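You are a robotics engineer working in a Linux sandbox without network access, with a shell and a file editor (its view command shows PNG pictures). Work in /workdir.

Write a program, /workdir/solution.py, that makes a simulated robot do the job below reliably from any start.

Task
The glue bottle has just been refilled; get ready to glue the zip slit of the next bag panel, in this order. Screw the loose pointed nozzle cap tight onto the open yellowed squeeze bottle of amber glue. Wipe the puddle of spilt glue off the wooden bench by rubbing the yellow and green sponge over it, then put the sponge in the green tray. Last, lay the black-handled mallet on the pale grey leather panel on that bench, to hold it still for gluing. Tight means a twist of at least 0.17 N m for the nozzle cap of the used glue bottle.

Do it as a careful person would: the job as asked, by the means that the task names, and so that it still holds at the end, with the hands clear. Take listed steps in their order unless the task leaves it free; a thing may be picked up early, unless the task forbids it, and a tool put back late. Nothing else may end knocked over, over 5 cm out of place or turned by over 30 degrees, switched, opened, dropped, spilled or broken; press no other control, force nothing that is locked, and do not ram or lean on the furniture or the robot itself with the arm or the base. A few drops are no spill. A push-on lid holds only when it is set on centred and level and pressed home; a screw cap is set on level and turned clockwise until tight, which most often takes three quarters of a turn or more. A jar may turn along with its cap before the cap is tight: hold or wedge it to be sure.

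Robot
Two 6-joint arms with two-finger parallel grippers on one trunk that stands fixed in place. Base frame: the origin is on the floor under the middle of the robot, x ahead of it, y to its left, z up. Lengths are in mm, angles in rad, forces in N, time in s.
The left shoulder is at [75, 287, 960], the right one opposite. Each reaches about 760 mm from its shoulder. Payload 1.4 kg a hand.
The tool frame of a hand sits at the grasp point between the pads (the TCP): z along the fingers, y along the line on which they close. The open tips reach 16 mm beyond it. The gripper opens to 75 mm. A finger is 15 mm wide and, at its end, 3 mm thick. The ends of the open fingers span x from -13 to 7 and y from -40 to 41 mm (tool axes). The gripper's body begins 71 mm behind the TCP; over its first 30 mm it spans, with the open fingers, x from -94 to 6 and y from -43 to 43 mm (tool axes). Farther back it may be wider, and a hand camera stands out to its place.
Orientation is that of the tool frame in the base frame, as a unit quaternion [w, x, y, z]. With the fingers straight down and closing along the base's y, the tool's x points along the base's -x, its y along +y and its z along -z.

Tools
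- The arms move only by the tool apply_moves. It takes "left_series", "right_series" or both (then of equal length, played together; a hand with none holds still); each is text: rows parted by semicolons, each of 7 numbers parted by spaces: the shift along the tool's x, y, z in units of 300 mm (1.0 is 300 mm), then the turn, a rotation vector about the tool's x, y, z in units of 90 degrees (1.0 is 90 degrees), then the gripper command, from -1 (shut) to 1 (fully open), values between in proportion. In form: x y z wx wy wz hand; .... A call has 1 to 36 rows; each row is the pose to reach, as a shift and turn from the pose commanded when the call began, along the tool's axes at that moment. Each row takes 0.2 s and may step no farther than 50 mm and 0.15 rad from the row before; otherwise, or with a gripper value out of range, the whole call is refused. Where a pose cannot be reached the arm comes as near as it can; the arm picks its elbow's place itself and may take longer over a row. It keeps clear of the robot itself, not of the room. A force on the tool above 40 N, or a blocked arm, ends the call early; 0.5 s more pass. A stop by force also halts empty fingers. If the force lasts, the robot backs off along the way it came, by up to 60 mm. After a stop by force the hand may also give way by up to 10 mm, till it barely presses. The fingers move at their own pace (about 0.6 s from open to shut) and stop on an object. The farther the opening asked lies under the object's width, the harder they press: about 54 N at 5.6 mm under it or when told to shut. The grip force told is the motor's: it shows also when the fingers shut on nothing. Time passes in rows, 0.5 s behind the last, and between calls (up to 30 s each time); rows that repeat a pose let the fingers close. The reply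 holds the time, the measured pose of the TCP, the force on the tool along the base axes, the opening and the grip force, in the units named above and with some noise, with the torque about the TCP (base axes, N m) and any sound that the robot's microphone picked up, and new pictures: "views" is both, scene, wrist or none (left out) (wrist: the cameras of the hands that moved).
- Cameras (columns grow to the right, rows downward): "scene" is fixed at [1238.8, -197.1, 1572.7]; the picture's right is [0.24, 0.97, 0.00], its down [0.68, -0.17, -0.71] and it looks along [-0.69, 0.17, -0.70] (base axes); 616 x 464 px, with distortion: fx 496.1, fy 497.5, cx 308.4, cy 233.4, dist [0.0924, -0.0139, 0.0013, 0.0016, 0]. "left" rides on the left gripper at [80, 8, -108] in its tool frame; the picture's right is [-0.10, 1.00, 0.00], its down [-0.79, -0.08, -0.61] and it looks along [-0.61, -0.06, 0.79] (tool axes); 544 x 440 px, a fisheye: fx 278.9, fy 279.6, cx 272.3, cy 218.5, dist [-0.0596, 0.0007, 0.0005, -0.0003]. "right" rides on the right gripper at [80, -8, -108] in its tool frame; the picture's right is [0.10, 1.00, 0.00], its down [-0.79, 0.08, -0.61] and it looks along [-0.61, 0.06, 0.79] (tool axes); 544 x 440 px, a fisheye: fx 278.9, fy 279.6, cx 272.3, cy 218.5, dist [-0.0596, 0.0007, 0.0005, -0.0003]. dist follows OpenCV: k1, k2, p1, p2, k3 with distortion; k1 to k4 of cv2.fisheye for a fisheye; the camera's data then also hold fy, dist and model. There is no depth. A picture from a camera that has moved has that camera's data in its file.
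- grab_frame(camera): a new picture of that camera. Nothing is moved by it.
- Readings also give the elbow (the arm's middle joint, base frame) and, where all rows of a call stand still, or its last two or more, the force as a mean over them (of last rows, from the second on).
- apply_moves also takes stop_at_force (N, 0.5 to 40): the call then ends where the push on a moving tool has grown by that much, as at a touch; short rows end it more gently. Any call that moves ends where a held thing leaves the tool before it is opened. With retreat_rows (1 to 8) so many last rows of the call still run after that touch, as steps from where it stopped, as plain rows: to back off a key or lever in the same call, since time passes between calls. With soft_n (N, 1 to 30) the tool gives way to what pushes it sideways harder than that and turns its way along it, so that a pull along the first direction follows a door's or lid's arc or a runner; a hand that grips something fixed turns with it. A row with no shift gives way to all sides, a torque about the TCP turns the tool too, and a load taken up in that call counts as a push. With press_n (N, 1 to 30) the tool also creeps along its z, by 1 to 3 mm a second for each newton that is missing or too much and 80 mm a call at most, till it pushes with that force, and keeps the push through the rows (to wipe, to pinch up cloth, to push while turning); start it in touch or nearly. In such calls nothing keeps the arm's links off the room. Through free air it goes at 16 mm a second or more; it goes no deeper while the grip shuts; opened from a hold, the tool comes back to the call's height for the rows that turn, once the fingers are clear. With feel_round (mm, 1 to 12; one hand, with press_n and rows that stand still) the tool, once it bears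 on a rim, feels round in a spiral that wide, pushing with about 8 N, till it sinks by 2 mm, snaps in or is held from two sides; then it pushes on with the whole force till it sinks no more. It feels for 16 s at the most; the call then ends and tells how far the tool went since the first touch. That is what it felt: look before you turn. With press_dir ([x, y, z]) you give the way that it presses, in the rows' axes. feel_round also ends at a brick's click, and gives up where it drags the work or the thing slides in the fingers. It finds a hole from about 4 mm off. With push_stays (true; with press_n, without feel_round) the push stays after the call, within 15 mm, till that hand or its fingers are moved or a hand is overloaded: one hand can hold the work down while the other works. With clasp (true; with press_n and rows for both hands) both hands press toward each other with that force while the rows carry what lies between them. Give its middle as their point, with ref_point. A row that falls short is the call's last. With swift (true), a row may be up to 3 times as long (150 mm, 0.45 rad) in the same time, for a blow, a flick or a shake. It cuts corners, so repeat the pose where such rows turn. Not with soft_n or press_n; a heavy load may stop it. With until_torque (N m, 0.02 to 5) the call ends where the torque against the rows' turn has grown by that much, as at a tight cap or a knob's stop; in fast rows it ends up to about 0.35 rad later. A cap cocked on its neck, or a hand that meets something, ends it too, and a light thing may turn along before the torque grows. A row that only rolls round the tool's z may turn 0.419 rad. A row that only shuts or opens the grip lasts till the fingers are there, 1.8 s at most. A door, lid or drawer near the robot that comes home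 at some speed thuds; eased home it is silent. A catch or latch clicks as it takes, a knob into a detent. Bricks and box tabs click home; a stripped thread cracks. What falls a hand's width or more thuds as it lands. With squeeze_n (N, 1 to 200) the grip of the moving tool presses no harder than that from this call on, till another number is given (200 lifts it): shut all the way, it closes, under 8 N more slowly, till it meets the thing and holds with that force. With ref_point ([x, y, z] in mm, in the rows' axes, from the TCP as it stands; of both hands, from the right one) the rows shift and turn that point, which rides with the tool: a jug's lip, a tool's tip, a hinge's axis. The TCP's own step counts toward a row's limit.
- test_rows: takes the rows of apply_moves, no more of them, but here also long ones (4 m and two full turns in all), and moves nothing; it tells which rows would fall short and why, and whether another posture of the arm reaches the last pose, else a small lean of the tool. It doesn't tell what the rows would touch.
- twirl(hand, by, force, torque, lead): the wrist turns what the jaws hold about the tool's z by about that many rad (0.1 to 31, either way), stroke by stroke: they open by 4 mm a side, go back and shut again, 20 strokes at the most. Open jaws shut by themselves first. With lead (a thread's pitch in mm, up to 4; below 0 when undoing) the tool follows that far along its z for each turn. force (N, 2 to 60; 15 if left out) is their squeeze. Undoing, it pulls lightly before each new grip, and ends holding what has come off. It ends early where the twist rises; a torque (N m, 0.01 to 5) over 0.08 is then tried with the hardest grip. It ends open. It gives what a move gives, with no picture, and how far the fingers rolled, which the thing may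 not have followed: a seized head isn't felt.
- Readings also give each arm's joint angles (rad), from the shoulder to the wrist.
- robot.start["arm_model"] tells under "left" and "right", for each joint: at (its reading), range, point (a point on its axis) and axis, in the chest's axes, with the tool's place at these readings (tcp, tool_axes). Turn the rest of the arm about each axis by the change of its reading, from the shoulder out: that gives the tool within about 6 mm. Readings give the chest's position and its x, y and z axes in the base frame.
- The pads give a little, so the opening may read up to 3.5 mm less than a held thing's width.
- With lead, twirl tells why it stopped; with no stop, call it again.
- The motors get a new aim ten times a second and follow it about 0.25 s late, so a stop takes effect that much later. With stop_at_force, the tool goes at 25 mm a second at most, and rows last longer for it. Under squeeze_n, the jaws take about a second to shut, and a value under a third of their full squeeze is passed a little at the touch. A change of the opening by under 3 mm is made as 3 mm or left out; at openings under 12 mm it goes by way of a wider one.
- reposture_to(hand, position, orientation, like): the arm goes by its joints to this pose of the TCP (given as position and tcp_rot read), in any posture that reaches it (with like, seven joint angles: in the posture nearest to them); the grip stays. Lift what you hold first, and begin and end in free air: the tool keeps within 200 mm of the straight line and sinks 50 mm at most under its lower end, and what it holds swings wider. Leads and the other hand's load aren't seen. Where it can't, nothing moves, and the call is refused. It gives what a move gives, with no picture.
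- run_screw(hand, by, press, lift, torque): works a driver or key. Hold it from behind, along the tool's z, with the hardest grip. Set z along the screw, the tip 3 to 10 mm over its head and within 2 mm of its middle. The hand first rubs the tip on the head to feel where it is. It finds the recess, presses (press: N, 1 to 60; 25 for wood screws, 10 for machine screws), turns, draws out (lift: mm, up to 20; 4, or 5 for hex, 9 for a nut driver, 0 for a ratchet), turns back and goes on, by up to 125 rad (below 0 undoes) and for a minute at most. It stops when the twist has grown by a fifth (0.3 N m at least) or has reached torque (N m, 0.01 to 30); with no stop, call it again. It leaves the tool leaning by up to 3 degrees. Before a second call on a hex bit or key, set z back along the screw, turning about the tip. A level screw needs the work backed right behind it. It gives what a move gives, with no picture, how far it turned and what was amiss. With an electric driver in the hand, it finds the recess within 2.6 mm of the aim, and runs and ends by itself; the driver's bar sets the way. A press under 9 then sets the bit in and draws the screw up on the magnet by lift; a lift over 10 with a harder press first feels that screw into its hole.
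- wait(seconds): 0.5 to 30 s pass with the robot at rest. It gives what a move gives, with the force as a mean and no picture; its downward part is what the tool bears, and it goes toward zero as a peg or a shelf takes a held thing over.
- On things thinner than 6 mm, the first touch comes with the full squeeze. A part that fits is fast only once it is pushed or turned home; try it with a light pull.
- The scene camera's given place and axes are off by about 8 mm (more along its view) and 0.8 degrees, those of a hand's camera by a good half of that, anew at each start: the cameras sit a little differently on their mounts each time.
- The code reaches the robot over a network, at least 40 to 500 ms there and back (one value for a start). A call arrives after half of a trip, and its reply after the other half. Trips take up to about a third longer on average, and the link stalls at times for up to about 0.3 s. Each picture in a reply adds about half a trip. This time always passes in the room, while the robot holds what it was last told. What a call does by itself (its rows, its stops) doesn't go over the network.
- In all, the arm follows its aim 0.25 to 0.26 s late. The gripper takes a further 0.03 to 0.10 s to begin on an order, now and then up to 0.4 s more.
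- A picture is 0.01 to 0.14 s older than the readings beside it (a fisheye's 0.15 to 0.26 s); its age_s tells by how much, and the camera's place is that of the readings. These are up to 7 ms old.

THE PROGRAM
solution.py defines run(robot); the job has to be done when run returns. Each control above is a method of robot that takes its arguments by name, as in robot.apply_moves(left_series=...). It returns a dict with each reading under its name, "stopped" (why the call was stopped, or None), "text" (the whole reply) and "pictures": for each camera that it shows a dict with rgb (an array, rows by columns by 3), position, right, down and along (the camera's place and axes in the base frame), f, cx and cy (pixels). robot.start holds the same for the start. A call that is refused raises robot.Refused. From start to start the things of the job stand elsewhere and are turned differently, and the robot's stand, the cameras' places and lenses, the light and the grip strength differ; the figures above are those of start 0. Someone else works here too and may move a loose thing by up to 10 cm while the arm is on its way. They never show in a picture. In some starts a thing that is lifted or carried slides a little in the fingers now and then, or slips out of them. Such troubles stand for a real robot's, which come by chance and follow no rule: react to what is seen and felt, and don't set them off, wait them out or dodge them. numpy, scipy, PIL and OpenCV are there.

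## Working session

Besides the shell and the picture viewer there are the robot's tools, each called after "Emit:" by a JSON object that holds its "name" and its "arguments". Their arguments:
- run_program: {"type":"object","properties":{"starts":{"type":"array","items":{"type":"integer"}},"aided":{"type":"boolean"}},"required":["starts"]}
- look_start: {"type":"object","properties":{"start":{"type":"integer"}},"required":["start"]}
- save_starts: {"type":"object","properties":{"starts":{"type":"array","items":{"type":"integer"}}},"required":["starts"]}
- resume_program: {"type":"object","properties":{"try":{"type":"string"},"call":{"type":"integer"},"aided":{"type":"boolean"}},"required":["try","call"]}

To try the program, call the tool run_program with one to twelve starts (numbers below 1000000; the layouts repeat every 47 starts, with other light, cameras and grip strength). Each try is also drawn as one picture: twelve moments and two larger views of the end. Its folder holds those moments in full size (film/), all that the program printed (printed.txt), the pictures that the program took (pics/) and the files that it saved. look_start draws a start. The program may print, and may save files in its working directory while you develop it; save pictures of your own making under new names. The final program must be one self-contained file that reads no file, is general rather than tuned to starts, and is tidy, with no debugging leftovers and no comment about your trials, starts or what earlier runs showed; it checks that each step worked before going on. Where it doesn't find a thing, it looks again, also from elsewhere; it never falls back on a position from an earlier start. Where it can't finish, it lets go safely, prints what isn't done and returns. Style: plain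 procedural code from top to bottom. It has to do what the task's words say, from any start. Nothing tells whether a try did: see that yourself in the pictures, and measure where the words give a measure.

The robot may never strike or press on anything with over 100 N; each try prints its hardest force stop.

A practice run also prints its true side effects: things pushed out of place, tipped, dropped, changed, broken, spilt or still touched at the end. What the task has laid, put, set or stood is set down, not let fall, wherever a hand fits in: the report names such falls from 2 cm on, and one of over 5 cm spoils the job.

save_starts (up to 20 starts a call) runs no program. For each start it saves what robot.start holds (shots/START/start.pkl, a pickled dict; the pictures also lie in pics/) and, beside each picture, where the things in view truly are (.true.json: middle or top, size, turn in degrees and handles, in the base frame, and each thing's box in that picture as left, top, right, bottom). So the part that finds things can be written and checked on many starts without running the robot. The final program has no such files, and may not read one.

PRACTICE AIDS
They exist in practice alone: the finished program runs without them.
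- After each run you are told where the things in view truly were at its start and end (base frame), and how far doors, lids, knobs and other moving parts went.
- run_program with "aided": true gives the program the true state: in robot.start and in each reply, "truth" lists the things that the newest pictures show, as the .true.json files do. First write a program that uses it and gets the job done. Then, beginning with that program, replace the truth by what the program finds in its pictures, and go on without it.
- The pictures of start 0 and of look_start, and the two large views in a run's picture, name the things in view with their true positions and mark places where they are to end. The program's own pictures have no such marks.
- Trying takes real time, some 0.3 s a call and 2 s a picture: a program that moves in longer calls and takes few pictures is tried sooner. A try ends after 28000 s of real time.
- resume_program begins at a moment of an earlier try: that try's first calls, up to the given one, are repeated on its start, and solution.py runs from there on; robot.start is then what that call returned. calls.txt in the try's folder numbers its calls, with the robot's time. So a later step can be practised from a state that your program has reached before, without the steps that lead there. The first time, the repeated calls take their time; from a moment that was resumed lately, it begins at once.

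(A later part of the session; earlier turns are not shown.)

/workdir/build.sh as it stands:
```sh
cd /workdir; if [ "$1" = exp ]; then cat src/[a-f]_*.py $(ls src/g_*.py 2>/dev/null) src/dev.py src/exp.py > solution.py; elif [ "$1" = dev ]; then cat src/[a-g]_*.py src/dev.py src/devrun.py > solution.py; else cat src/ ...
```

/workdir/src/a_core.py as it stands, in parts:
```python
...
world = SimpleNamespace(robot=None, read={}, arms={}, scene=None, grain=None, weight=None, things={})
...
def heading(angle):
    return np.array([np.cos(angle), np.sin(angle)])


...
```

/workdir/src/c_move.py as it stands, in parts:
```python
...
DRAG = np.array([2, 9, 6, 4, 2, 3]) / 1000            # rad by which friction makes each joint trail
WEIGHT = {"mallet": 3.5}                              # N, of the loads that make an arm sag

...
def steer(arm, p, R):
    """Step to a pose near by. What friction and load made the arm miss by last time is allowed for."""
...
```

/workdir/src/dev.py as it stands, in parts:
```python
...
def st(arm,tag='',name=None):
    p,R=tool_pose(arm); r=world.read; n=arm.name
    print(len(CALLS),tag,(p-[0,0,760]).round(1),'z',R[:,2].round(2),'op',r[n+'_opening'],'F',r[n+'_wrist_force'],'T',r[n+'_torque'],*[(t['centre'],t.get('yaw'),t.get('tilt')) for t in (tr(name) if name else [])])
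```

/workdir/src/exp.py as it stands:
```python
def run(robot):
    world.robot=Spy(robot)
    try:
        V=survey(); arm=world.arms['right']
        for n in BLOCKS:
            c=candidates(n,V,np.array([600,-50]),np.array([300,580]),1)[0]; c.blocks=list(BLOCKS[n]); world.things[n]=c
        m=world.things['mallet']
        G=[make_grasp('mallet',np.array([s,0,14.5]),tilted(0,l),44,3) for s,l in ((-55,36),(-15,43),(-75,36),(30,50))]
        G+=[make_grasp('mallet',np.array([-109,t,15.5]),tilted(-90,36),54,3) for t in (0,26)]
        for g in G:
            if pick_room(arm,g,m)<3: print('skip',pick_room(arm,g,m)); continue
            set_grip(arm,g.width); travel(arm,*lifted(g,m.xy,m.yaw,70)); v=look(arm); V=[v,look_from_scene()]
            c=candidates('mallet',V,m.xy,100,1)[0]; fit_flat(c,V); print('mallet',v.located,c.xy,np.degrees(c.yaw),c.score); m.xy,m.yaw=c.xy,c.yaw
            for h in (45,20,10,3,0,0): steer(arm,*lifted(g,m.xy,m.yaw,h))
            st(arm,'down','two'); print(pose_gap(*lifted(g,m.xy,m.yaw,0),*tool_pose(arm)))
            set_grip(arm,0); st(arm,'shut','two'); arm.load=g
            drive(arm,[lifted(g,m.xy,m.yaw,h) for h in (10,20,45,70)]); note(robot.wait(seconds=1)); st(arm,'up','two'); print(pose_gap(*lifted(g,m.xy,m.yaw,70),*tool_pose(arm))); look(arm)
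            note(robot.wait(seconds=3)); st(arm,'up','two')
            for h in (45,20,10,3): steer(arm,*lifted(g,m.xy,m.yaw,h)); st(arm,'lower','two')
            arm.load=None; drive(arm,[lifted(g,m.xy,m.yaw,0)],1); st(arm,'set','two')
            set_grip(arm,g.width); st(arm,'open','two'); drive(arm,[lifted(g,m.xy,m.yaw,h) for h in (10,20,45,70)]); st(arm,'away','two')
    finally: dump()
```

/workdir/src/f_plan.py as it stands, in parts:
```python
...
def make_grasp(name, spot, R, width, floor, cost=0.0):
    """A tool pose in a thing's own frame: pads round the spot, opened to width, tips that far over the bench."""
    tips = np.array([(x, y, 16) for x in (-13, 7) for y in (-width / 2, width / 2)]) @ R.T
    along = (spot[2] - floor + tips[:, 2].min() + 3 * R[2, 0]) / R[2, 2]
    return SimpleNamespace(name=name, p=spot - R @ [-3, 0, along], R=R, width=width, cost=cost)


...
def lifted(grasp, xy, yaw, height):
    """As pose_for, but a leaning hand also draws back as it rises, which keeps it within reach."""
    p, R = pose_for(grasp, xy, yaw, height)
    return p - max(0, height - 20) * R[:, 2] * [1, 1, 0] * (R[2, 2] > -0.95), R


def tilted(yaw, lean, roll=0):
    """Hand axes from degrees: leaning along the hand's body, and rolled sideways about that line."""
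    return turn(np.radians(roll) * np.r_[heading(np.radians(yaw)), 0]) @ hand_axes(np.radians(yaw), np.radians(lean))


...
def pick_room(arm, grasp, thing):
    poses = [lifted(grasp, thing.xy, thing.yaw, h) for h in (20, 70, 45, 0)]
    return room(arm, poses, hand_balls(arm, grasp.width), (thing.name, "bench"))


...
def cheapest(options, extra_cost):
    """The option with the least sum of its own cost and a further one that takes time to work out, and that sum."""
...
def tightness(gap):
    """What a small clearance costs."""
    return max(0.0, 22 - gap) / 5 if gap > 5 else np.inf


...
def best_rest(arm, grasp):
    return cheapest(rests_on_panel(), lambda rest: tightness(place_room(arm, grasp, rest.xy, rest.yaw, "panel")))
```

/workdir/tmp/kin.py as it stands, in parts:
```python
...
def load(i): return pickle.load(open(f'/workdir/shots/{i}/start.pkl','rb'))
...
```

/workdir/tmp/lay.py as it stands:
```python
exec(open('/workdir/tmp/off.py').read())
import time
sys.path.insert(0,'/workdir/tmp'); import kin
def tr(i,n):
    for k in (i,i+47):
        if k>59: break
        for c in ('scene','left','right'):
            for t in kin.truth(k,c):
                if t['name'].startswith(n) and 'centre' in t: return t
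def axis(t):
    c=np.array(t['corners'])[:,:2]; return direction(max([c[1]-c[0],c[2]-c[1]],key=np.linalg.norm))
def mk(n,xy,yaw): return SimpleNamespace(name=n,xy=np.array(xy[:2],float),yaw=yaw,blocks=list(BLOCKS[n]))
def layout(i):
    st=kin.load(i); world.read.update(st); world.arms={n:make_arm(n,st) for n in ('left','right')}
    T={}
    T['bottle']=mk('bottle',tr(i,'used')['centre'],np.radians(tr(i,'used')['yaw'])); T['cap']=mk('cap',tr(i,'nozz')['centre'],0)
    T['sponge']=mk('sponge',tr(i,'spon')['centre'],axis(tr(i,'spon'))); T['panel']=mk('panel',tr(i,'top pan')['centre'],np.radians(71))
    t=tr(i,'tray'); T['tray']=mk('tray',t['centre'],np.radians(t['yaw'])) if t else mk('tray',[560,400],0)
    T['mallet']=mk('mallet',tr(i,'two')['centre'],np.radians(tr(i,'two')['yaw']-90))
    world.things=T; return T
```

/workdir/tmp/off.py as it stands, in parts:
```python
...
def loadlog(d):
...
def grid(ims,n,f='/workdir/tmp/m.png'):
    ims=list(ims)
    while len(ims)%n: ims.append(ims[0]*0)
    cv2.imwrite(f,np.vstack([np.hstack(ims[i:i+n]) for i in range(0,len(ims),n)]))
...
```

```bash
cd /workdir; cut -c1-170 runs/019_start3/printed.txt | head -48; cat > tmp/t17.py <<'E'
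exec(open('/workdir/tmp/off.py').read())
L=loadlog('019_start3')
ims=[cv2.resize(v.rgb[:,:,::-1],(460,372)) for v in L['V'] if v.name=='right' and v.call>12]
grid(ims,4)
E
python tmp/t17.py
```

```text
mallet True [ 695.4  -281.76] 37.39516030188173 0.6737709
22 down [ 648.3 -320.2   20.1] z [ 0.47  0.36 -0.81] op 44.0 F [-3.1, 0.2, 2.0] T [-0.04, 0.0, 0.0] ([691.0, -289.0, 772.0], 128.0, 2)
[-2.71  0.36 -0.    0.4   1.89 -0.29]
23 shut [ 647.1 -319.    19. ] z [ 0.47  0.36 -0.81] op 13.7 F [0.7, -0.5, 2.0] T [0.01, 0.08, 0.14] ([691.0, -288.0, 772.0], 128.0, 2)
24 up [ 621.9 -338.9   87.6] z [ 0.46  0.35 -0.81] op 13.4 F [7.3, -0.2, -3.5] T [-0.01, -0.04, -0.07] ([665.0, -306.0, 839.0], 127.0, 2)
[ 0.33  1.16  2.46  1.43 -1.32  0.84]
25 up [ 621.5 -336.2   86.1] z [ 0.46  0.35 -0.82] op 13.4 F [7.0, -1.2, -3.3] T [-0.04, -0.04, -0.06] ([665.0, -306.0, 839.0], 127.0, 2)
26 lower [ 632. -328.   68.] z [ 0.46  0.36 -0.81] op 13.4 F [-8.7, 1.9, -3.4] T [0.03, 0.01, 0.03] ([676.0, -301.0, 822.0], 127.0, 2)
27 lower [ 645.9 -320.3   41.6] z [ 0.47  0.36 -0.81] op 13.4 F [-8.7, 1.3, -2.2] T [0.07, 0.03, 0.04] ([690.0, -293.0, 796.0], 127.0, 2)
28 lower [ 647.4 -320.8   31.1] z [ 0.47  0.36 -0.81] op 13.4 F [-4.7, -0.2, -2.8] T [0.02, 0.01, 0.05] ([692.0, -294.0, 786.0], 127.0, 2)
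29 lower [ 645.4 -320.    23.2] z [ 0.47  0.36 -0.81] op 13.4 F [5.0, -0.5, -3.1] T [0.07, 0.0, 0.08] ([690.0, -293.0, 777.0], 127.0, 2)
30 set [ 643.  -320.3   17.1] z [ 0.46  0.36 -0.81] op 13.7 F [-6.7, 0.4, 1.4] T [0.02, -0.04, 0.06] ([688.0, -293.0, 772.0], 127.0, 2)
31 open [ 643.2 -321.1   17.7] z [ 0.46  0.36 -0.81] op 43.7 F [-1.4, -0.5, -0.2] T [0.01, -0.03, -0.01] ([688.0, -293.0, 772.0], 127.0, 2)
32 away [ 622.2 -337.5   85.3] z [ 0.46  0.35 -0.81] op 43.7 F [7.1, -0.6, -1.3] T [-0.04, -0.01, -0.07] ([688.0, -293.0, 772.0], 127.0, 2)
mallet True [ 689.87 -287.68] 36.45155534867525 0.66223395
42 down [ 671.5 -302.9   19. ] z [ 0.55  0.4  -0.73] op 43.7 F [1.6, -0.5, 0.3] T [-0.03, 0.04, 0.0] ([688.0, -293.0, 772.0], 127.0, 2)
[-0.76  1.16  0.51  0.44  0.83  0.11]
43 shut [ 669.9 -301.6   18.3] z [ 0.55  0.41 -0.73] op 13.7 F [-3.0, 0.8, 1.7] T [-0.16, 0.12, 0.07] ([688.0, -291.0, 773.0], 126.0, 1)
44 up [ 643.6 -322.6   87.9] z [ 0.55  0.4  -0.73] op 13.7 F [5.4, 0.3, -3.7] T [0.04, -0.13, -0.04] ([661.0, -310.0, 841.0], 126.0, 1)
[-0.22  0.55  1.55  0.25 -0.84  0.35]
45 up [ 643.3 -319.8   86.6] z [ 0.54  0.4  -0.74] op 13.7 F [4.5, -0.2, -4.2] T [0.04, -0.13, -0.09] ([661.0, -310.0, 841.0], 126.0, 1)
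46 lower [ 656.1 -312.8   69. ] z [ 0.55  0.41 -0.73] op 13.7 F [-8.0, 1.2, -2.9] T [0.11, -0.11, 0.07] ([674.0, -306.0, 825.0], 126.0, 1)
47 lower [ 671.6 -301.7   41.2] z [ 0.55  0.41 -0.73] op 13.7 F [-8.6, 0.1, -3.5] T [0.1, -0.04, 0.06] ([690.0, -296.0, 797.0], 126.0, 1)
48 lower [ 674.6 -302.5   34.9] z [ 0.56  0.4  -0.72] op 13.7 F [-0.4, -0.5, -1.1] T [0.11, -0.08, 0.05] ([693.0, -297.0, 791.0], 126.0, 1)
49 lower [ 669.9 -303.4   20. ] z [ 0.55  0.4  -0.74] op 13.7 F [-1.5, 0.3, -2.3] T [0.06, -0.04, -0.05] ([688.0, -296.0, 776.0], 126.0, 1)
50 set [ 668.9 -302.7   16.8] z [ 0.54  0.4  -0.74] op 13.7 F [3.2, -0.1, 1.7] T [-0.2, 0.3, 0.02] ([687.0, -296.0, 773.0], 126.0, 1)
51 open [ 668.7 -303.5   17.5] z [ 0.54  0.4  -0.74] op 43.7 F [0.0, -0.8, 0.0] T [0.02, 0.03, 0.02] ([687.0, -296.0, 772.0], 126.0, 2)
52 away [ 642.4 -322.4   84.7] z [ 0.54  0.4  -0.74] op 43.7 F [3.8, -0.9, -1.2] T [-0.02, -0.05, -0.07] ([687.0, -296.0, 772.0], 126.0, 2)
mallet True [ 699.75 -282.73] 35.00616267948509 0.60111326
62 down [ 631.  -330.6   19.3] z [ 0.48  0.34 -0.81] op 43.7 F [0.0, 0.3, -2.4] T [-0.01, -0.03, -0.02] ([687.0, -296.0, 772.0], 126.0, 2)
[ 1.02  0.42  0.74  0.17 -0.83 -0.13]
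63 shut [ 631.2 -331.1   19.2] z [ 0.48  0.34 -0.81] op 13.4 F [2.8, -1.2, 0.6] T [0.13, -0.06, 0.08] ([688.0, -296.0, 772.0], 125.0, 2)
64 up [ 606.3 -349.2   87.2] z [ 0.47  0.33 -0.82] op 13.4 F [5.9, -1.4, -4.1] T [-0.05, 0.02, -0.04] ([663.0, -313.0, 839.0], 125.0, 2)
[ 1.63  2.18  2.88  1.35 -3.24  1.43]
65 up [ 605.9 -349.1   86.4] z [ 0.47  0.33 -0.82] op 13.4 F [6.2, -0.6, -4.0] T [-0.04, 0.01, -0.09] ([662.0, -313.0, 839.0], 125.0, 2)
66 lower [ 617.6 -338.5   67.1] z [ 0.48  0.34 -0.81] op 13.4 F [-6.3, 1.7, -3.1] T [-0.05, 0.03, 0.02] ([674.0, -305.0, 821.0], 125.0, 1)
67 lower [ 632.3 -331.    41. ] z [ 0.49  0.33 -0.81] op 13.4 F [-7.3, 0.6, -2.0] T [0.02, 0.04, 0.07] ([689.0, -298.0, 796.0], 124.0, 1)
68 lower [ 630.6 -329.1   28.5] z [ 0.47  0.34 -0.81] op 13.4 F [-2.7, 0.1, -2.0] T [0.01, 0.1, 0.02] ([687.0, -296.0, 783.0], 125.0, 2)
69 lower [ 631.2 -331.3   21.1] z [ 0.48  0.33 -0.81] op 13.4 F [-1.1, -0.2, -2.6] T [-0.02, 0.09, 0.0] ([688.0, -296.0, 776.0], 125.0, 1)
70 set [ 629.9 -330.1   17.4] z [ 0.48  0.33 -0.81] op 13.4 F [2.3, -1.1, 2.9] T [-0.16, 0.03, 0.0] ([687.0, -296.0, 772.0], 125.0, 2)
71 open [ 630.7 -330.9   17.3] z [ 0.48  0.33 -0.81] op 44.5 F [-3.8, 0.4, 0.9] T [-0.03, 0.03, 0.04] ([687.0, -296.0, 772.0], 125.0, 2)
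72 away [ 606.5 -347.7   86.8] z [ 0.48  0.33 -0.81] op 44.5 F [6.0, -1.4, -1.0] T [-0.04, 0.0, -0.06] ([687.0, -296.0, 772.0], 125.0, 2)
skip -19.799986899543413
mallet True [ 692.03 -292.17] 36.48589881002224 0.5294852
82 down [ 601.3 -350.5   35.3] z [ 0.36 -0.48 -0.8 ] op 53.8 F [-8.5, 3.1, 21.5] T [0.48, -0.26, 0.25] ([688.0, -297.0, 772.0], 124.0, 2)
[ -1.1   -0.85 -15.26   1.65   1.82  -1.22]
83 shut [ 614.8 -353.6   35.7] z [ 0.41 -0.49 -0.77] op 27.7 F [-5.7, 4.6, 17.9] T [0.06, 0.13, 0.05] ([709.0, -304.0, 772.0], 122.0, 2)
Traceback (most recent call last):
```

View /workdir/tmp/m.png

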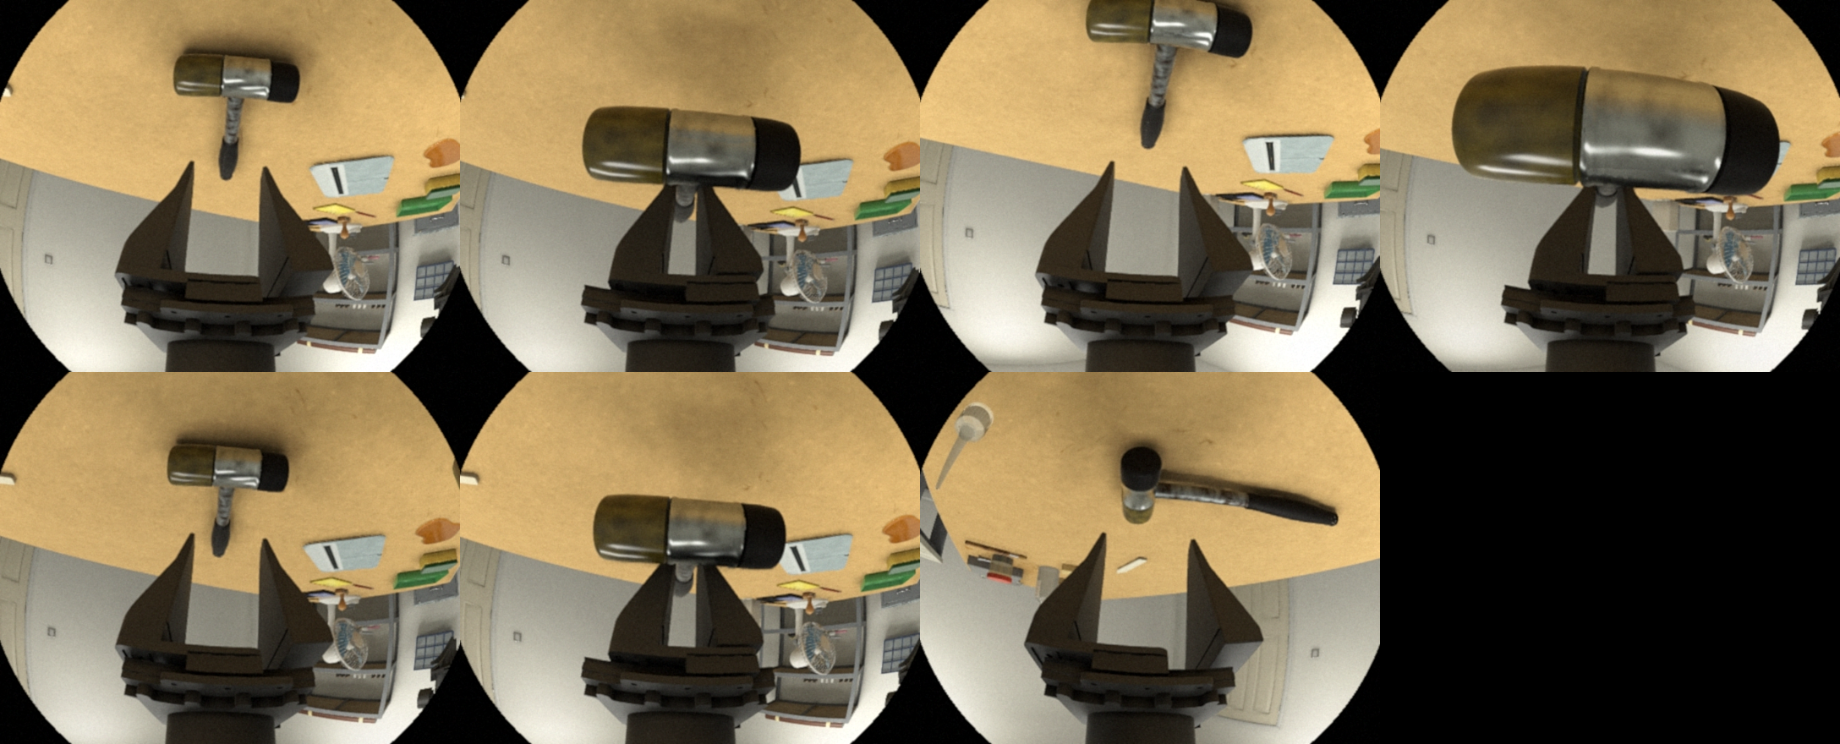

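```bash
cd /workdir; python - <<'E'
s=open('src/exp.py').read()
i=s.index("        G=["); j=s.index("        for g in G:")
s=s[:i]+'''        G=[make_grasp('mallet',np.array([s,0,14]),tilted(180,l),50,3) for s,l in ((20,43),(60,30),(100,25))]
        G+=[make_grasp('mallet',np.array([-109,-sd*t,15.5]),tilted(90*sd,l),54,3) for sd in (-1,1) for t,l in ((24,40),(30,50))]
'''+s[j:]
s=s.replace("for h in (45,20,10,3): steer(arm,*lifted(g,m.xy,m.yaw,h)); st(arm,'lower','two')","for h in (45,20,10,3): steer(arm,*lifted(g,m.xy,m.yaw,h))").replace("st(arm,'open','two'); ","")
open('src/exp.py','w').write(s)
E
sed -i 's/"mallet": 3.5/"mallet": 3.0/' src/c_move.py; sh build.sh exp
```

```text
(no output)
```

Emit:
{"name": "run_program", "arguments": {"starts": [39,5], "aided": true}}

```text
start 39: the program crashed; ended at 45 s after 24 calls; force stops 0; side effects: sponge was laid on the spill, not wiped over it; picture: runs/020_start39/film.png
truly, at the start (base frame, mm): used glue bottle middle [346.0, -126.0, 819.0], turned -153.0 degrees; sponge middle [424.0, 113.0, 776.0]; tray for finished tags top [399.0, 329.0, 763.0], turned 70.0 degrees; two-faced mallet middle [567.0, -279.0, 772.0], turned -62.0 degrees; top panel of the left pile middle [600.0, 14.0, 763.0], its own corners [[561.0, 129.0, 764.0], [499.0, -53.0, 762.0], [624.0, -96.0, 763.0], [686.0, 86.0, 762.0]], 100% lying open; nozzle cap of the used glue bottle middle [390.0, -310.0, 793.0], turned -90.0 degrees; tray for finished tags middle [399.0, 329.0, 772.0], turned 70.0 degrees
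truly, at the end (base frame, mm): used glue bottle middle [346.0, -126.0, 819.0], turned -153.0 degrees; sponge middle [424.0, 113.0, 776.0]; tray for finished tags top [399.0, 329.0, 763.0], turned 70.0 degrees; two-faced mallet middle [567.0, -279.0, 772.0], turned -62.0 degrees; top panel of the left pile middle [600.0, 14.0, 763.0], its own corners [[561.0, 129.0, 764.0], [499.0, -53.0, 762.0], [624.0, -96.0, 763.0], [686.0, 86.0, 762.0]], 100% lying open; nozzle cap of the used glue bottle middle [390.0, -310.0, 793.0], turned -90.0 degrees; tray for finished tags middle [399.0, 329.0, 772.0], turned 70.0 degrees; blunt bone folder middle [720.0, -579.0, 763.0], turned -78.0 degrees; pencil middle [680.0, 410.0, 764.0], turned -80.0 degrees; crepe rubber block middle [640.0, -720.0, 769.0], turned -70.0 degrees; rubber stamp middle [770.0, 410.0, 799.0], turned -85.0 degrees; pad of work tickets middle [730.0, 235.0, 763.0], turned -84.0 degrees; glue brush middle [435.0, -726.0, 765.0], turned -87.0 degrees
mallet True [ 563.03 -275.96] 208.72567298186596 0.6363683
22 down [ 537.  -289.6   19. ] z [ 0.6   0.33 -0.73] op 50.0 F [-3.3, -0.6, 1.8] T [-0.01, -0.01, 0.02] ([567.0, -279.0, 772.0], -62.0, 2)
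[ 0.39 -0.43  0.49 -0.09 -0.27 -0.12]
23 shut [ 537.3 -289.8   19.1] z [ 0.6   0.33 -0.73] op 23.1 F [-1.9, 0.2, 0.9] T [-0.01, 0.02, 0.0] ([567.0, -278.0, 772.0], -62.0, 2)
Traceback (most recent call last):
  File "solution.py", line 935, in run
    drive(arm,[lifted(g,m.xy,m.yaw,h) for h in (10,20,45,70)]); note(robot.wait(seconds=1)); st(arm,'up','two'); print(pose_gap(*lifted(g,m.xy,m.yaw,70),*tool_pose(arm))); look(arm)
    ~~~~~^^^^^^^^^^^^^^^^^^^^^^^^^^^^^^^^^^^^^^^^^^^^^^^^^^^^^
  File "solution.py", line 464, in drive
    go(arm, aims, step)
    ~~^^^^^^^^^^^^^^^^^
  File "solution.py", line 444, in go
    play(arm, poses[1:] + poses[-1:])
    ~~~~^^^^^^^^^^^^^^^^^^^^^^^^^^^^^
  File "solution.py", line 409, in play
    raise Trouble(f"the {arm.name} arm stopped: {stopped}")
<run_path>.Trouble: the right arm stopped: stopped in row 6 (right hand): the held thing left the tool; the commanded pose is now the measured one

start 5: the program ran to its end; ended at 93 s after 56 calls; force stops 0; side effects: sponge was laid on the spill, not wiped over it; picture: runs/020_start5/film.png
truly, at the start (base frame, mm): used glue bottle middle [454.0, -116.0, 819.0], turned -24.0 degrees; sponge middle [416.0, 145.0, 776.0]; tray for finished tags top [595.0, 323.0, 763.0], turned 7.0 degrees; two-faced mallet middle [675.0, -235.0, 772.0], turned 173.0 degrees; top panel of the left pile middle [650.0, 14.0, 763.0], its own corners [[611.0, 128.0, 764.0], [549.0, -53.0, 762.0], [674.0, -96.0, 763.0], [736.0, 86.0, 762.0]], 100% lying open; nozzle cap of the used glue bottle middle [440.0, -310.0, 793.0], turned -90.0 degrees; glue brush middle [485.0, -726.0, 765.0], turned -87.0 degrees; lid of the glue pot middle [510.0, -800.0, 818.0], turned -90.0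 degrees
truly, at the end (base frame, mm): used glue bottle middle [454.0, -116.0, 819.0], turned -24.0 degrees; sponge middle [416.0, 145.0, 776.0]; tray for finished tags top [595.0, 323.0, 763.0], turned 7.0 degrees; two-faced mallet middle [675.0, -228.0, 772.0], turned 174.0 degrees; top panel of the left pile middle [650.0, 14.0, 761.0], its own corners [[611.0, 129.0, 762.0], [549.0, -53.0, 761.0], [674.0, -96.0, 761.0], [736.0, 86.0, 761.0]], 100% lying open; nozzle cap of the used glue bottle middle [440.0, -309.0, 793.0], turned -90.0 degrees; tray for finished tags middle [595.0, 323.0, 772.0], turned 7.0 degrees; blunt bone folder middle [770.0, -579.0, 763.0], turned -78.0 degrees; crepe rubber block middle [690.0, -720.0, 769.0], turned -70.0 degrees; pencil middle [730.0, 410.0, 764.0], turned -80.0 degrees; glue brush middle [485.0, -726.0, 765.0], turned -87.0 degrees
skip -1000.0
skip -1000.0
skip -1000.0
mallet True [ 683.91 -212.21] 85.51685981100978 0.5820817
22 down [ 643.6 -319.1   19.1] z [ 0.64 -0.05 -0.77] op 54.0 F [-2.7, -0.1, 0.9] T [0.01, 0.02, -0.04] ([675.0, -235.0, 772.0], 173.0, 2)
[ 0.36  0.64  0.68 -0.52 -0.24  0.96]
23 shut [ 643.6 -318.2   19.3] z [ 0.64 -0.05 -0.77] op 30.8 F [-2.9, 0.5, 1.0] T [0.01, -0.06, 0.0] ([676.0, -234.0, 772.0], 173.0, 2)
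24 up [ 606.5 -317.5   83.4] z [ 0.62 -0.05 -0.79] op 30.8 F [6.1, -0.5, -4.2] T [-0.12, 0.09, -0.01] ([638.0, -232.0, 833.0], 173.0, 3)
[ 5.46  1.55  6.32  1.7  -6.36 -0.71]
25 up [ 605.8 -317.5   82.3] z [ 0.61 -0.06 -0.79] op 30.8 F [6.0, -1.1, -4.6] T [-0.1, 0.05, -0.01] ([637.0, -232.0, 833.0], 173.0, 3)
30 set [ 640.3 -317.9   18.3] z [ 0.63 -0.05 -0.78] op 30.8 F [-5.0, 0.2, 1.5] T [-0.08, -0.04, 0.03] ([672.0, -232.0, 773.0], 173.0, 2)
32 away [ 613.7 -315.1   86.7] z [ 0.64 -0.05 -0.77] op 53.6 F [5.0, -0.3, -1.1] T [-0.04, -0.07, 0.03] ([672.0, -232.0, 772.0], 173.0, 2)
mallet True [ 679.44 -208.75] 85.4668998715276 0.55296314
42 down [ 632.8 -313.    18.8] z [ 0.76 -0.06 -0.64] op 53.6 F [1.5, 0.3, -1.0] T [0.04, 0.02, 0.07] ([672.0, -232.0, 772.0], 173.0, 2)
[-0.29 -1.32 -0.18  0.12  0.35 -0.64]
43 shut [ 632.8 -314.8   18.6] z [ 0.76 -0.07 -0.64] op 30.0 F [3.3, -0.5, -0.3] T [0.05, 0.11, 0.01] ([673.0, -230.0, 772.0], 173.0, 2)
44 up [ 587.7 -311.    78.4] z [ 0.74 -0.06 -0.67] op 30.0 F [4.2, -1.3, -5.6] T [-0.17, 0.04, 0.03] ([626.0, -226.0, 822.0], 173.0, 13)
[ 6.66 -0.33 10.22  1.23 -7.26 -0.29]
45 up [ 586.7 -311.3   77.8] z [ 0.74 -0.06 -0.67] op 30.0 F [3.6, -1.6, -4.5] T [-0.08, 0.08, 0.02] ([625.0, -226.0, 822.0], 173.0, 13)
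50 set [ 636.8 -313.8   27.5] z [ 0.78 -0.06 -0.62] op 30.0 F [-4.1, 0.4, 4.3] T [0.2, -0.22, 0.05] ([676.0, -228.0, 774.0], 173.0, 8)
52 away [ 594.2 -310.3   86.1] z [ 0.77 -0.06 -0.64] op 54.0 F [4.5, -0.3, -2.8] T [0.03, -0.08, 0.08] ([675.0, -228.0, 772.0], 174.0, 2)
skip -1000.0
skip -1000.0
```

```bash
cd /workdir; python - <<'E'
import pickle
L=pickle.load(open('runs/020_start39/log.pkl','rb')); print(L['calls'][-1][2]['text'][:900])
E
ls runs/020_start39/film
```

```text
time_s: 45.2
left_position: [381.9, 380.4, 992.7]
left_tcp_rot: [0.085, -0.001, 0.996, 0.003]
left_wrist_force: [-1.2, -0.3, -0.3]
left_torque: [-0.02, -0.03, 0.03]
left_opening: 75.0
left_gripper_force: 0.0
left_joint angles: [-0.232, 0.237, 0.0, 1.491, 1.244, 1.539, -0.227]
left_elbow: [140.0, 319.0, 1217.1]
right_position: [533.0, -303.4, 836.3]
right_tcp_rot: [0.379, -0.223, 0.894, 0.088]
right_wrist_force: [0.3, 0.3, 0.1]
right_torque: [0.0, 0.02, 0.0]
right_opening: 0.0
right_gripper_force: 37.7
right_joint angles: [-0.108, 0.499, 0.0, 1.957, -0.024, 1.166, -0.447]
right_elbow: [206.1, -315.9, 1192.1]
right joints allow a turn about the tool's z of: [2.618, -1.571]
chest position: [0.2, 0.1, 959.9]
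chest axes: [[1.0, 0.0, 0.0], [0.0, 1.0, 0.0], [0.0, 0.0, 1.0]]
stopped in row 6 (right hand): the held thing left the tool; the commanded pose is now the measured one
00_0s.png
01_6s.png
02_6s.png
03_13s.png
04_20s.png
05_29s.png
06_29s.png
07_34s.png
08_39s.png
09_45s.png
10_45s.png
11_45s.png
```

View /workdir/runs/020_start39/film.png

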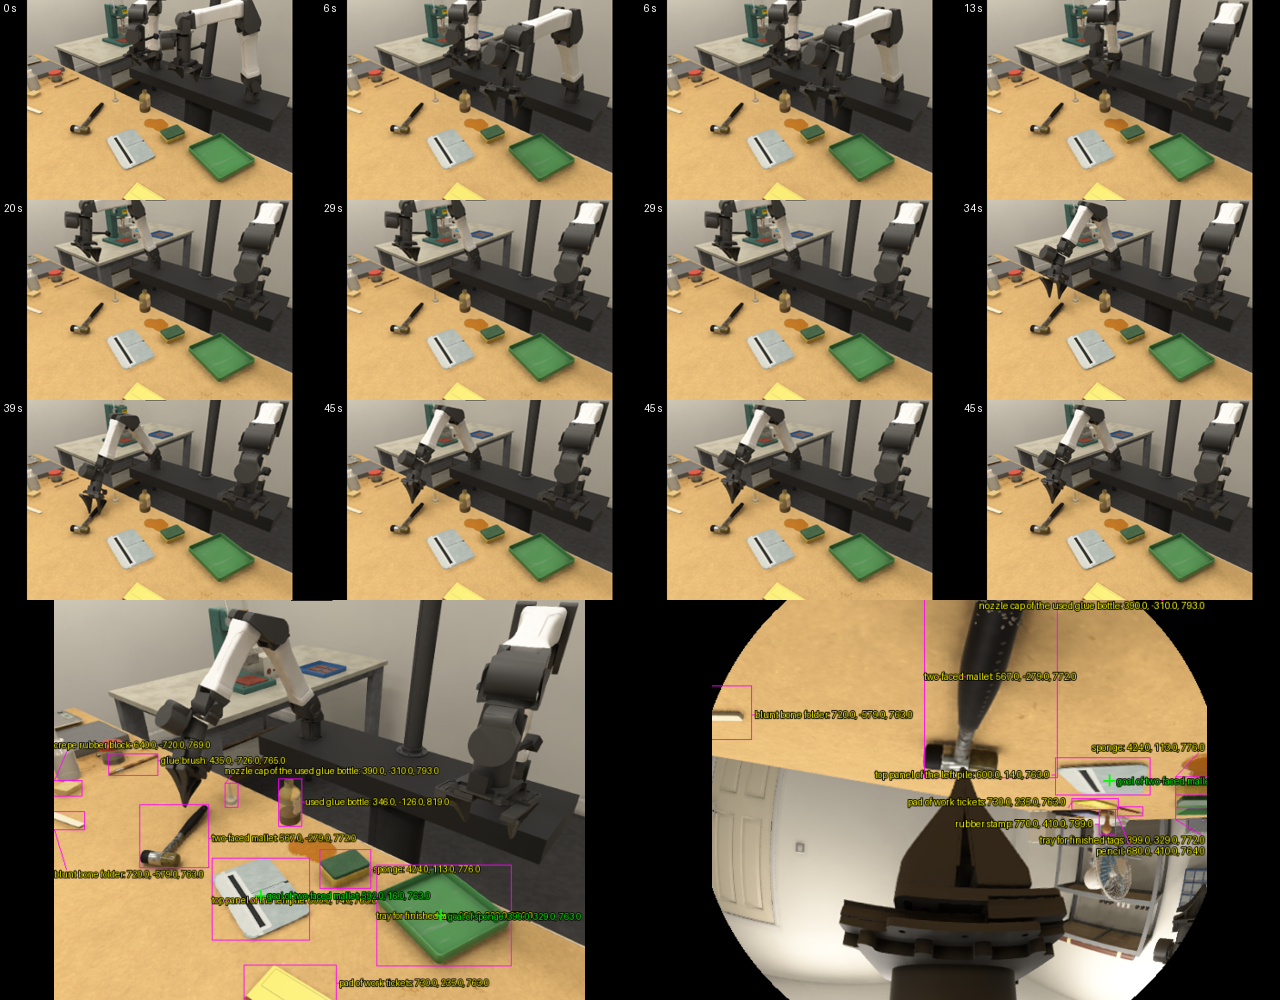

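```bash
cd /workdir; sed -i 's/"mallet": 3.0/"mallet": 4.0/' src/c_move.py; cat > tmp/t29.py <<'E'
exec(open('/workdir/tmp/lay.py').read())
def lifts():
    return [make_grasp("mallet", np.array([s, 0, 14.5]), tilted(yaw, lean), 44, 3, lean / 30 + abs(s + 52) / 12) for lean in (12,20,28,35,41,46) for yaw in (0,180) for s in (-52,-35,-68)]
def slides():
    G=[]
    for lean, side in itertools.product((10, 20, 28, 36, 43, 50,53), (-1, 1)):
        for s, roll in itertools.product((-72,-45,-15,25,60,95), (0, -16, 16)):
            G.append(make_grasp("mallet", np.array([s, 0, 14.0]), tilted(90 + 90 * side, lean, roll), 44, 3, lean / 30 + abs(s + 55) / 80 + abs(roll) / 10))
        G.append(make_grasp("mallet", np.array([-109, -side * 25, 15.5]), tilted(90 * side, lean), 54, 3, 1 + lean / 30))
    return G
rng=np.random.default_rng(0); nf=0
for i in range(47):
    T=layout(i); del T['cap']; T['bottle'].blocks.append((0,0,6,6,6,174)); T['sponge'].xy=T['tray'].xy; r=world.arms['right']; m=T['mallet']; t=time.time()
    def extra(g):
        c=tightness(pick_room(r,g,m)); 
        return c if c>50 else c+best_rest(r,g)[1]
    g,c=cheapest(lifts(),extra); g2,c2=cheapest(lifts(),lambda g:best_rest(r,g)[1]); g3,c3=cheapest(slides(),lambda g:tightness(pick_room(r,g,m)))
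    xy=m.xy.copy(); f=0
    for a in range(4):
        m.xy=xy+80*heading(a*np.pi/2); f+=cheapest(slides(),lambda g:tightness(pick_room(r,g,m)))[0] is None
    nf+=f
    d=lambda g:'-' if g is None else '%s %s'%((g.p+g.R@[-3,0,10]).round(0)[:2],g.R[:2,2].round(2))
    print(i,'direct %.1f'%c,'| best %.1f'%c2,d(g2),'| slide %.1f'%c3,d(g3),'moved fails',f,flush=True)
print(nf)
E
python tmp/t29.py
```

```text
0 direct 50.0 | best 9.2 [-35.   0.] [0.72 0.  ] | slide 4.8 [-109.   24.] [ 0.   -0.77] moved fails 1
1 direct 1.4 | best 1.2 [-51.   0.] [0.57 0.  ] | slide 0.9 [-71.   0.] [0.34 0.  ] moved fails 0
2 direct 50.0 | best 3.7 [-52.   0.] [0.72 0.  ] | slide 4.3 [-73.   0.] [0.77 0.  ] moved fails 1
3 direct 2.2 | best 1.4 [-52.   0.] [0.66 0.  ] | slide 1.1 [-71.   0.] [0.47 0.  ] moved fails 0
4 direct 4.7 | best 2.9 [-52.   0.] [0.72 0.  ] | slide 1.7 [-109.   24.] [ 0.   -0.34] moved fails 0
5 direct 50.0 | best 1.5 [-52.   0.] [0.72 0.  ] | slide 1.9 [-109.   24.] [ 0.   -0.47] moved fails 0
6 direct 50.0 | best 4.3 [-68.   0.] [0.72 0.  ] | slide 2.1 [-45.  -1.] [-0.17  0.27] moved fails 0
7 direct 3.0 | best 1.5 [-52.   0.] [0.72 0.  ] | slide 0.8 [-44.   0.] [0.34 0.  ] moved fails 0
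8 direct 50.0 | best 1.4 [-52.   0.] [0.66 0.  ] | slide 1.3 [-109.  -24.] [0.   0.17] moved fails 0
9 direct 50.0 | best 1.5 [-52.   0.] [0.72 0.  ] | slide 4.8 [-109.  -24.] [0.   0.77] moved fails 1
10 direct 50.0 | best 3.7 [-52.   0.] [0.72 0.  ] | slide 6.7 [-80.   2.] [ 0.77 -0.18] moved fails 2
11 direct 3.2 | best 1.5 [-52.   0.] [0.72 0.  ] | slide 0.5 [-71.   0.] [0.17 0.  ] moved fails 0
12 direct 2.5 | best 1.4 [-52.   0.] [0.66 0.  ] | slide 1.7 [-109.   24.] [ 0.   -0.34] moved fails 0
13 direct 50.0 | best 1.5 [-52.   0.] [0.72 0.  ] | slide 2.2 [25.  0.] [-0.59  0.  ] moved fails 0
14 direct 50.0 | best 2.3 [-52.   0.] [0.72 0.  ] | slide 1.4 [-16.   0.] [-0.47  0.  ] moved fails 0
15 direct 50.0 | best 1.4 [-52.   0.] [0.66 0.  ] | slide 2.2 [-109.   24.] [ 0.   -0.59] moved fails 0
16 direct 0.9 | best 0.9 [-51.   0.] [0.47 0.  ] | slide 0.5 [-44.   0.] [0.17 0.  ] moved fails 0
17 direct 2.0 | best 1.4 [-52.   0.] [0.66 0.  ] | slide 0.8 [-44.   0.] [0.34 0.  ] moved fails 0
18 direct 50.0 | best 2.0 [-52.   0.] [0.72 0.  ] | slide 0.8 [-46.   0.] [-0.34  0.  ] moved fails 0
19 direct 0.9 | best 0.9 [-51.   0.] [0.47 0.  ] | slide 0.8 [-44.   0.] [0.34 0.  ] moved fails 0
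20 direct 2.2 | best 1.4 [-52.   0.] [0.66 0.  ] | slide 1.4 [-45.   0.] [0.59 0.  ] moved fails 0
21 direct 4.1 | best 2.3 [-52.   0.] [0.72 0.  ] | slide 1.9 [-72.   0.] [0.59 0.  ] moved fails 0
22 direct 50.0 | best 1.5 [-52.   0.] [0.72 0.  ] | slide 1.9 [24.  0.] [-0.47  0.  ] moved fails 0
23 direct 50.0 | best 3.5 [-68.   0.] [0.72 0.  ] | slide 1.7 [-109.  -24.] [0.   0.34] moved fails 0
24 direct 0.9 | best 0.9 [-51.   0.] [0.47 0.  ] | slide 0.5 [-71.   0.] [0.17 0.  ] moved fails 0
25 direct 3.3 | best 1.5 [-52.   0.] [0.72 0.  ] | slide 3.0 [-72.   0.] [0.68 0.  ] moved fails 1
26 direct 5.4 | best 2.3 [-52.   0.] [0.72 0.  ] | slide 0.5 [-44.   0.] [0.17 0.  ] moved fails 0
27 direct 50.0 | best 3.7 [-52.   0.] [0.72 0.  ] | slide 1.9 [-109.  -24.] [0.   0.47] moved fails 0
28 direct 50.0 | best 5.2 [-68.   0.] [0.72 0.  ] | slide 1.7 [-109.  -24.] [0.   0.34] moved fails 0
29 direct 50.0 | best 2.3 [-52.   0.] [0.72 0.  ] | slide 4.3 [-73.   0.] [0.77 0.  ] moved fails 2
30 direct 1.5 | best 1.4 [-51.   0.] [0.57 0.  ] | slide 0.5 [-44.   0.] [0.17 0.  ] moved fails 0
31 direct 50.0 | best 1.5 [-52.   0.] [0.72 0.  ] | slide 1.9 [-109.  -24.] [0.   0.47] moved fails 0
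32 direct 4.1 | best 2.3 [-52.   0.] [0.72 0.  ] | slide 1.4 [-45.   0.] [0.59 0.  ] moved fails 0
33 direct 50.0 | best 1.5 [-52.   0.] [0.72 0.  ] | slide 1.7 [-109.  -24.] [0.   0.34] moved fails 0
34 direct 3.3 | best 1.5 [-52.   0.] [0.72 0.  ] | slide 1.9 [-72.   0.] [0.59 0.  ] moved fails 0
35 direct 50.0 | best 1.2 [-51.   0.] [0.57 0.  ] | slide 1.7 [-109.   24.] [ 0.   -0.34] moved fails 0
36 direct 2.0 | best 1.4 [-52.   0.] [0.66 0.  ] | slide 0.5 [-44.   0.] [0.17 0.  ] moved fails 0
37 direct 50.0 | best 1.5 [-52.   0.] [0.72 0.  ] | slide 0.5 [-44.   0.] [0.17 0.  ] moved fails 0
38 direct 50.0 | best 1.5 [-52.   0.] [0.72 0.  ] | slide 1.9 [24.  0.] [-0.47  0.  ] moved fails 0
39 direct 4.2 | best 1.2 [-51.   0.] [0.57 0.  ] | slide 0.8 [-46.   0.] [-0.34  0.  ] moved fails 0
40 direct 50.0 | best 4.6 [-68.   0.] [0.72 0.  ] | slide 1.9 [-109.  -24.] [0.   0.47] moved fails 0
41 direct 4.2 | best 1.2 [-51.   0.] [0.57 0.  ] | slide 0.8 [-46.   0.] [-0.34  0.  ] moved fails 0
42 direct 1.4 | best 1.2 [-51.   0.] [0.57 0.  ] | slide 0.9 [-71.   0.] [0.34 0.  ] moved fails 0
43 direct 4.1 | best 2.3 [-52.   0.] [0.72 0.  ] | slide 0.9 [-71.   0.] [0.34 0.  ] moved fails 0
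44 direct 1.4 | best 1.2 [-51.   0.] [0.57 0.  ] | slide 0.5 [-44.   0.] [0.17 0.  ] moved fails 0
45 direct 1.4 | best 1.2 [-51.   0.] [0.57 0.  ] | slide 0.5 [-44.   0.] [0.17 0.  ] moved fails 0
46 direct 50.0 | best 3.7 [-68.   0.] [0.72 0.  ] | slide 1.9 [-109.   24.] [ 0.   -0.47] moved fails 0
8
```

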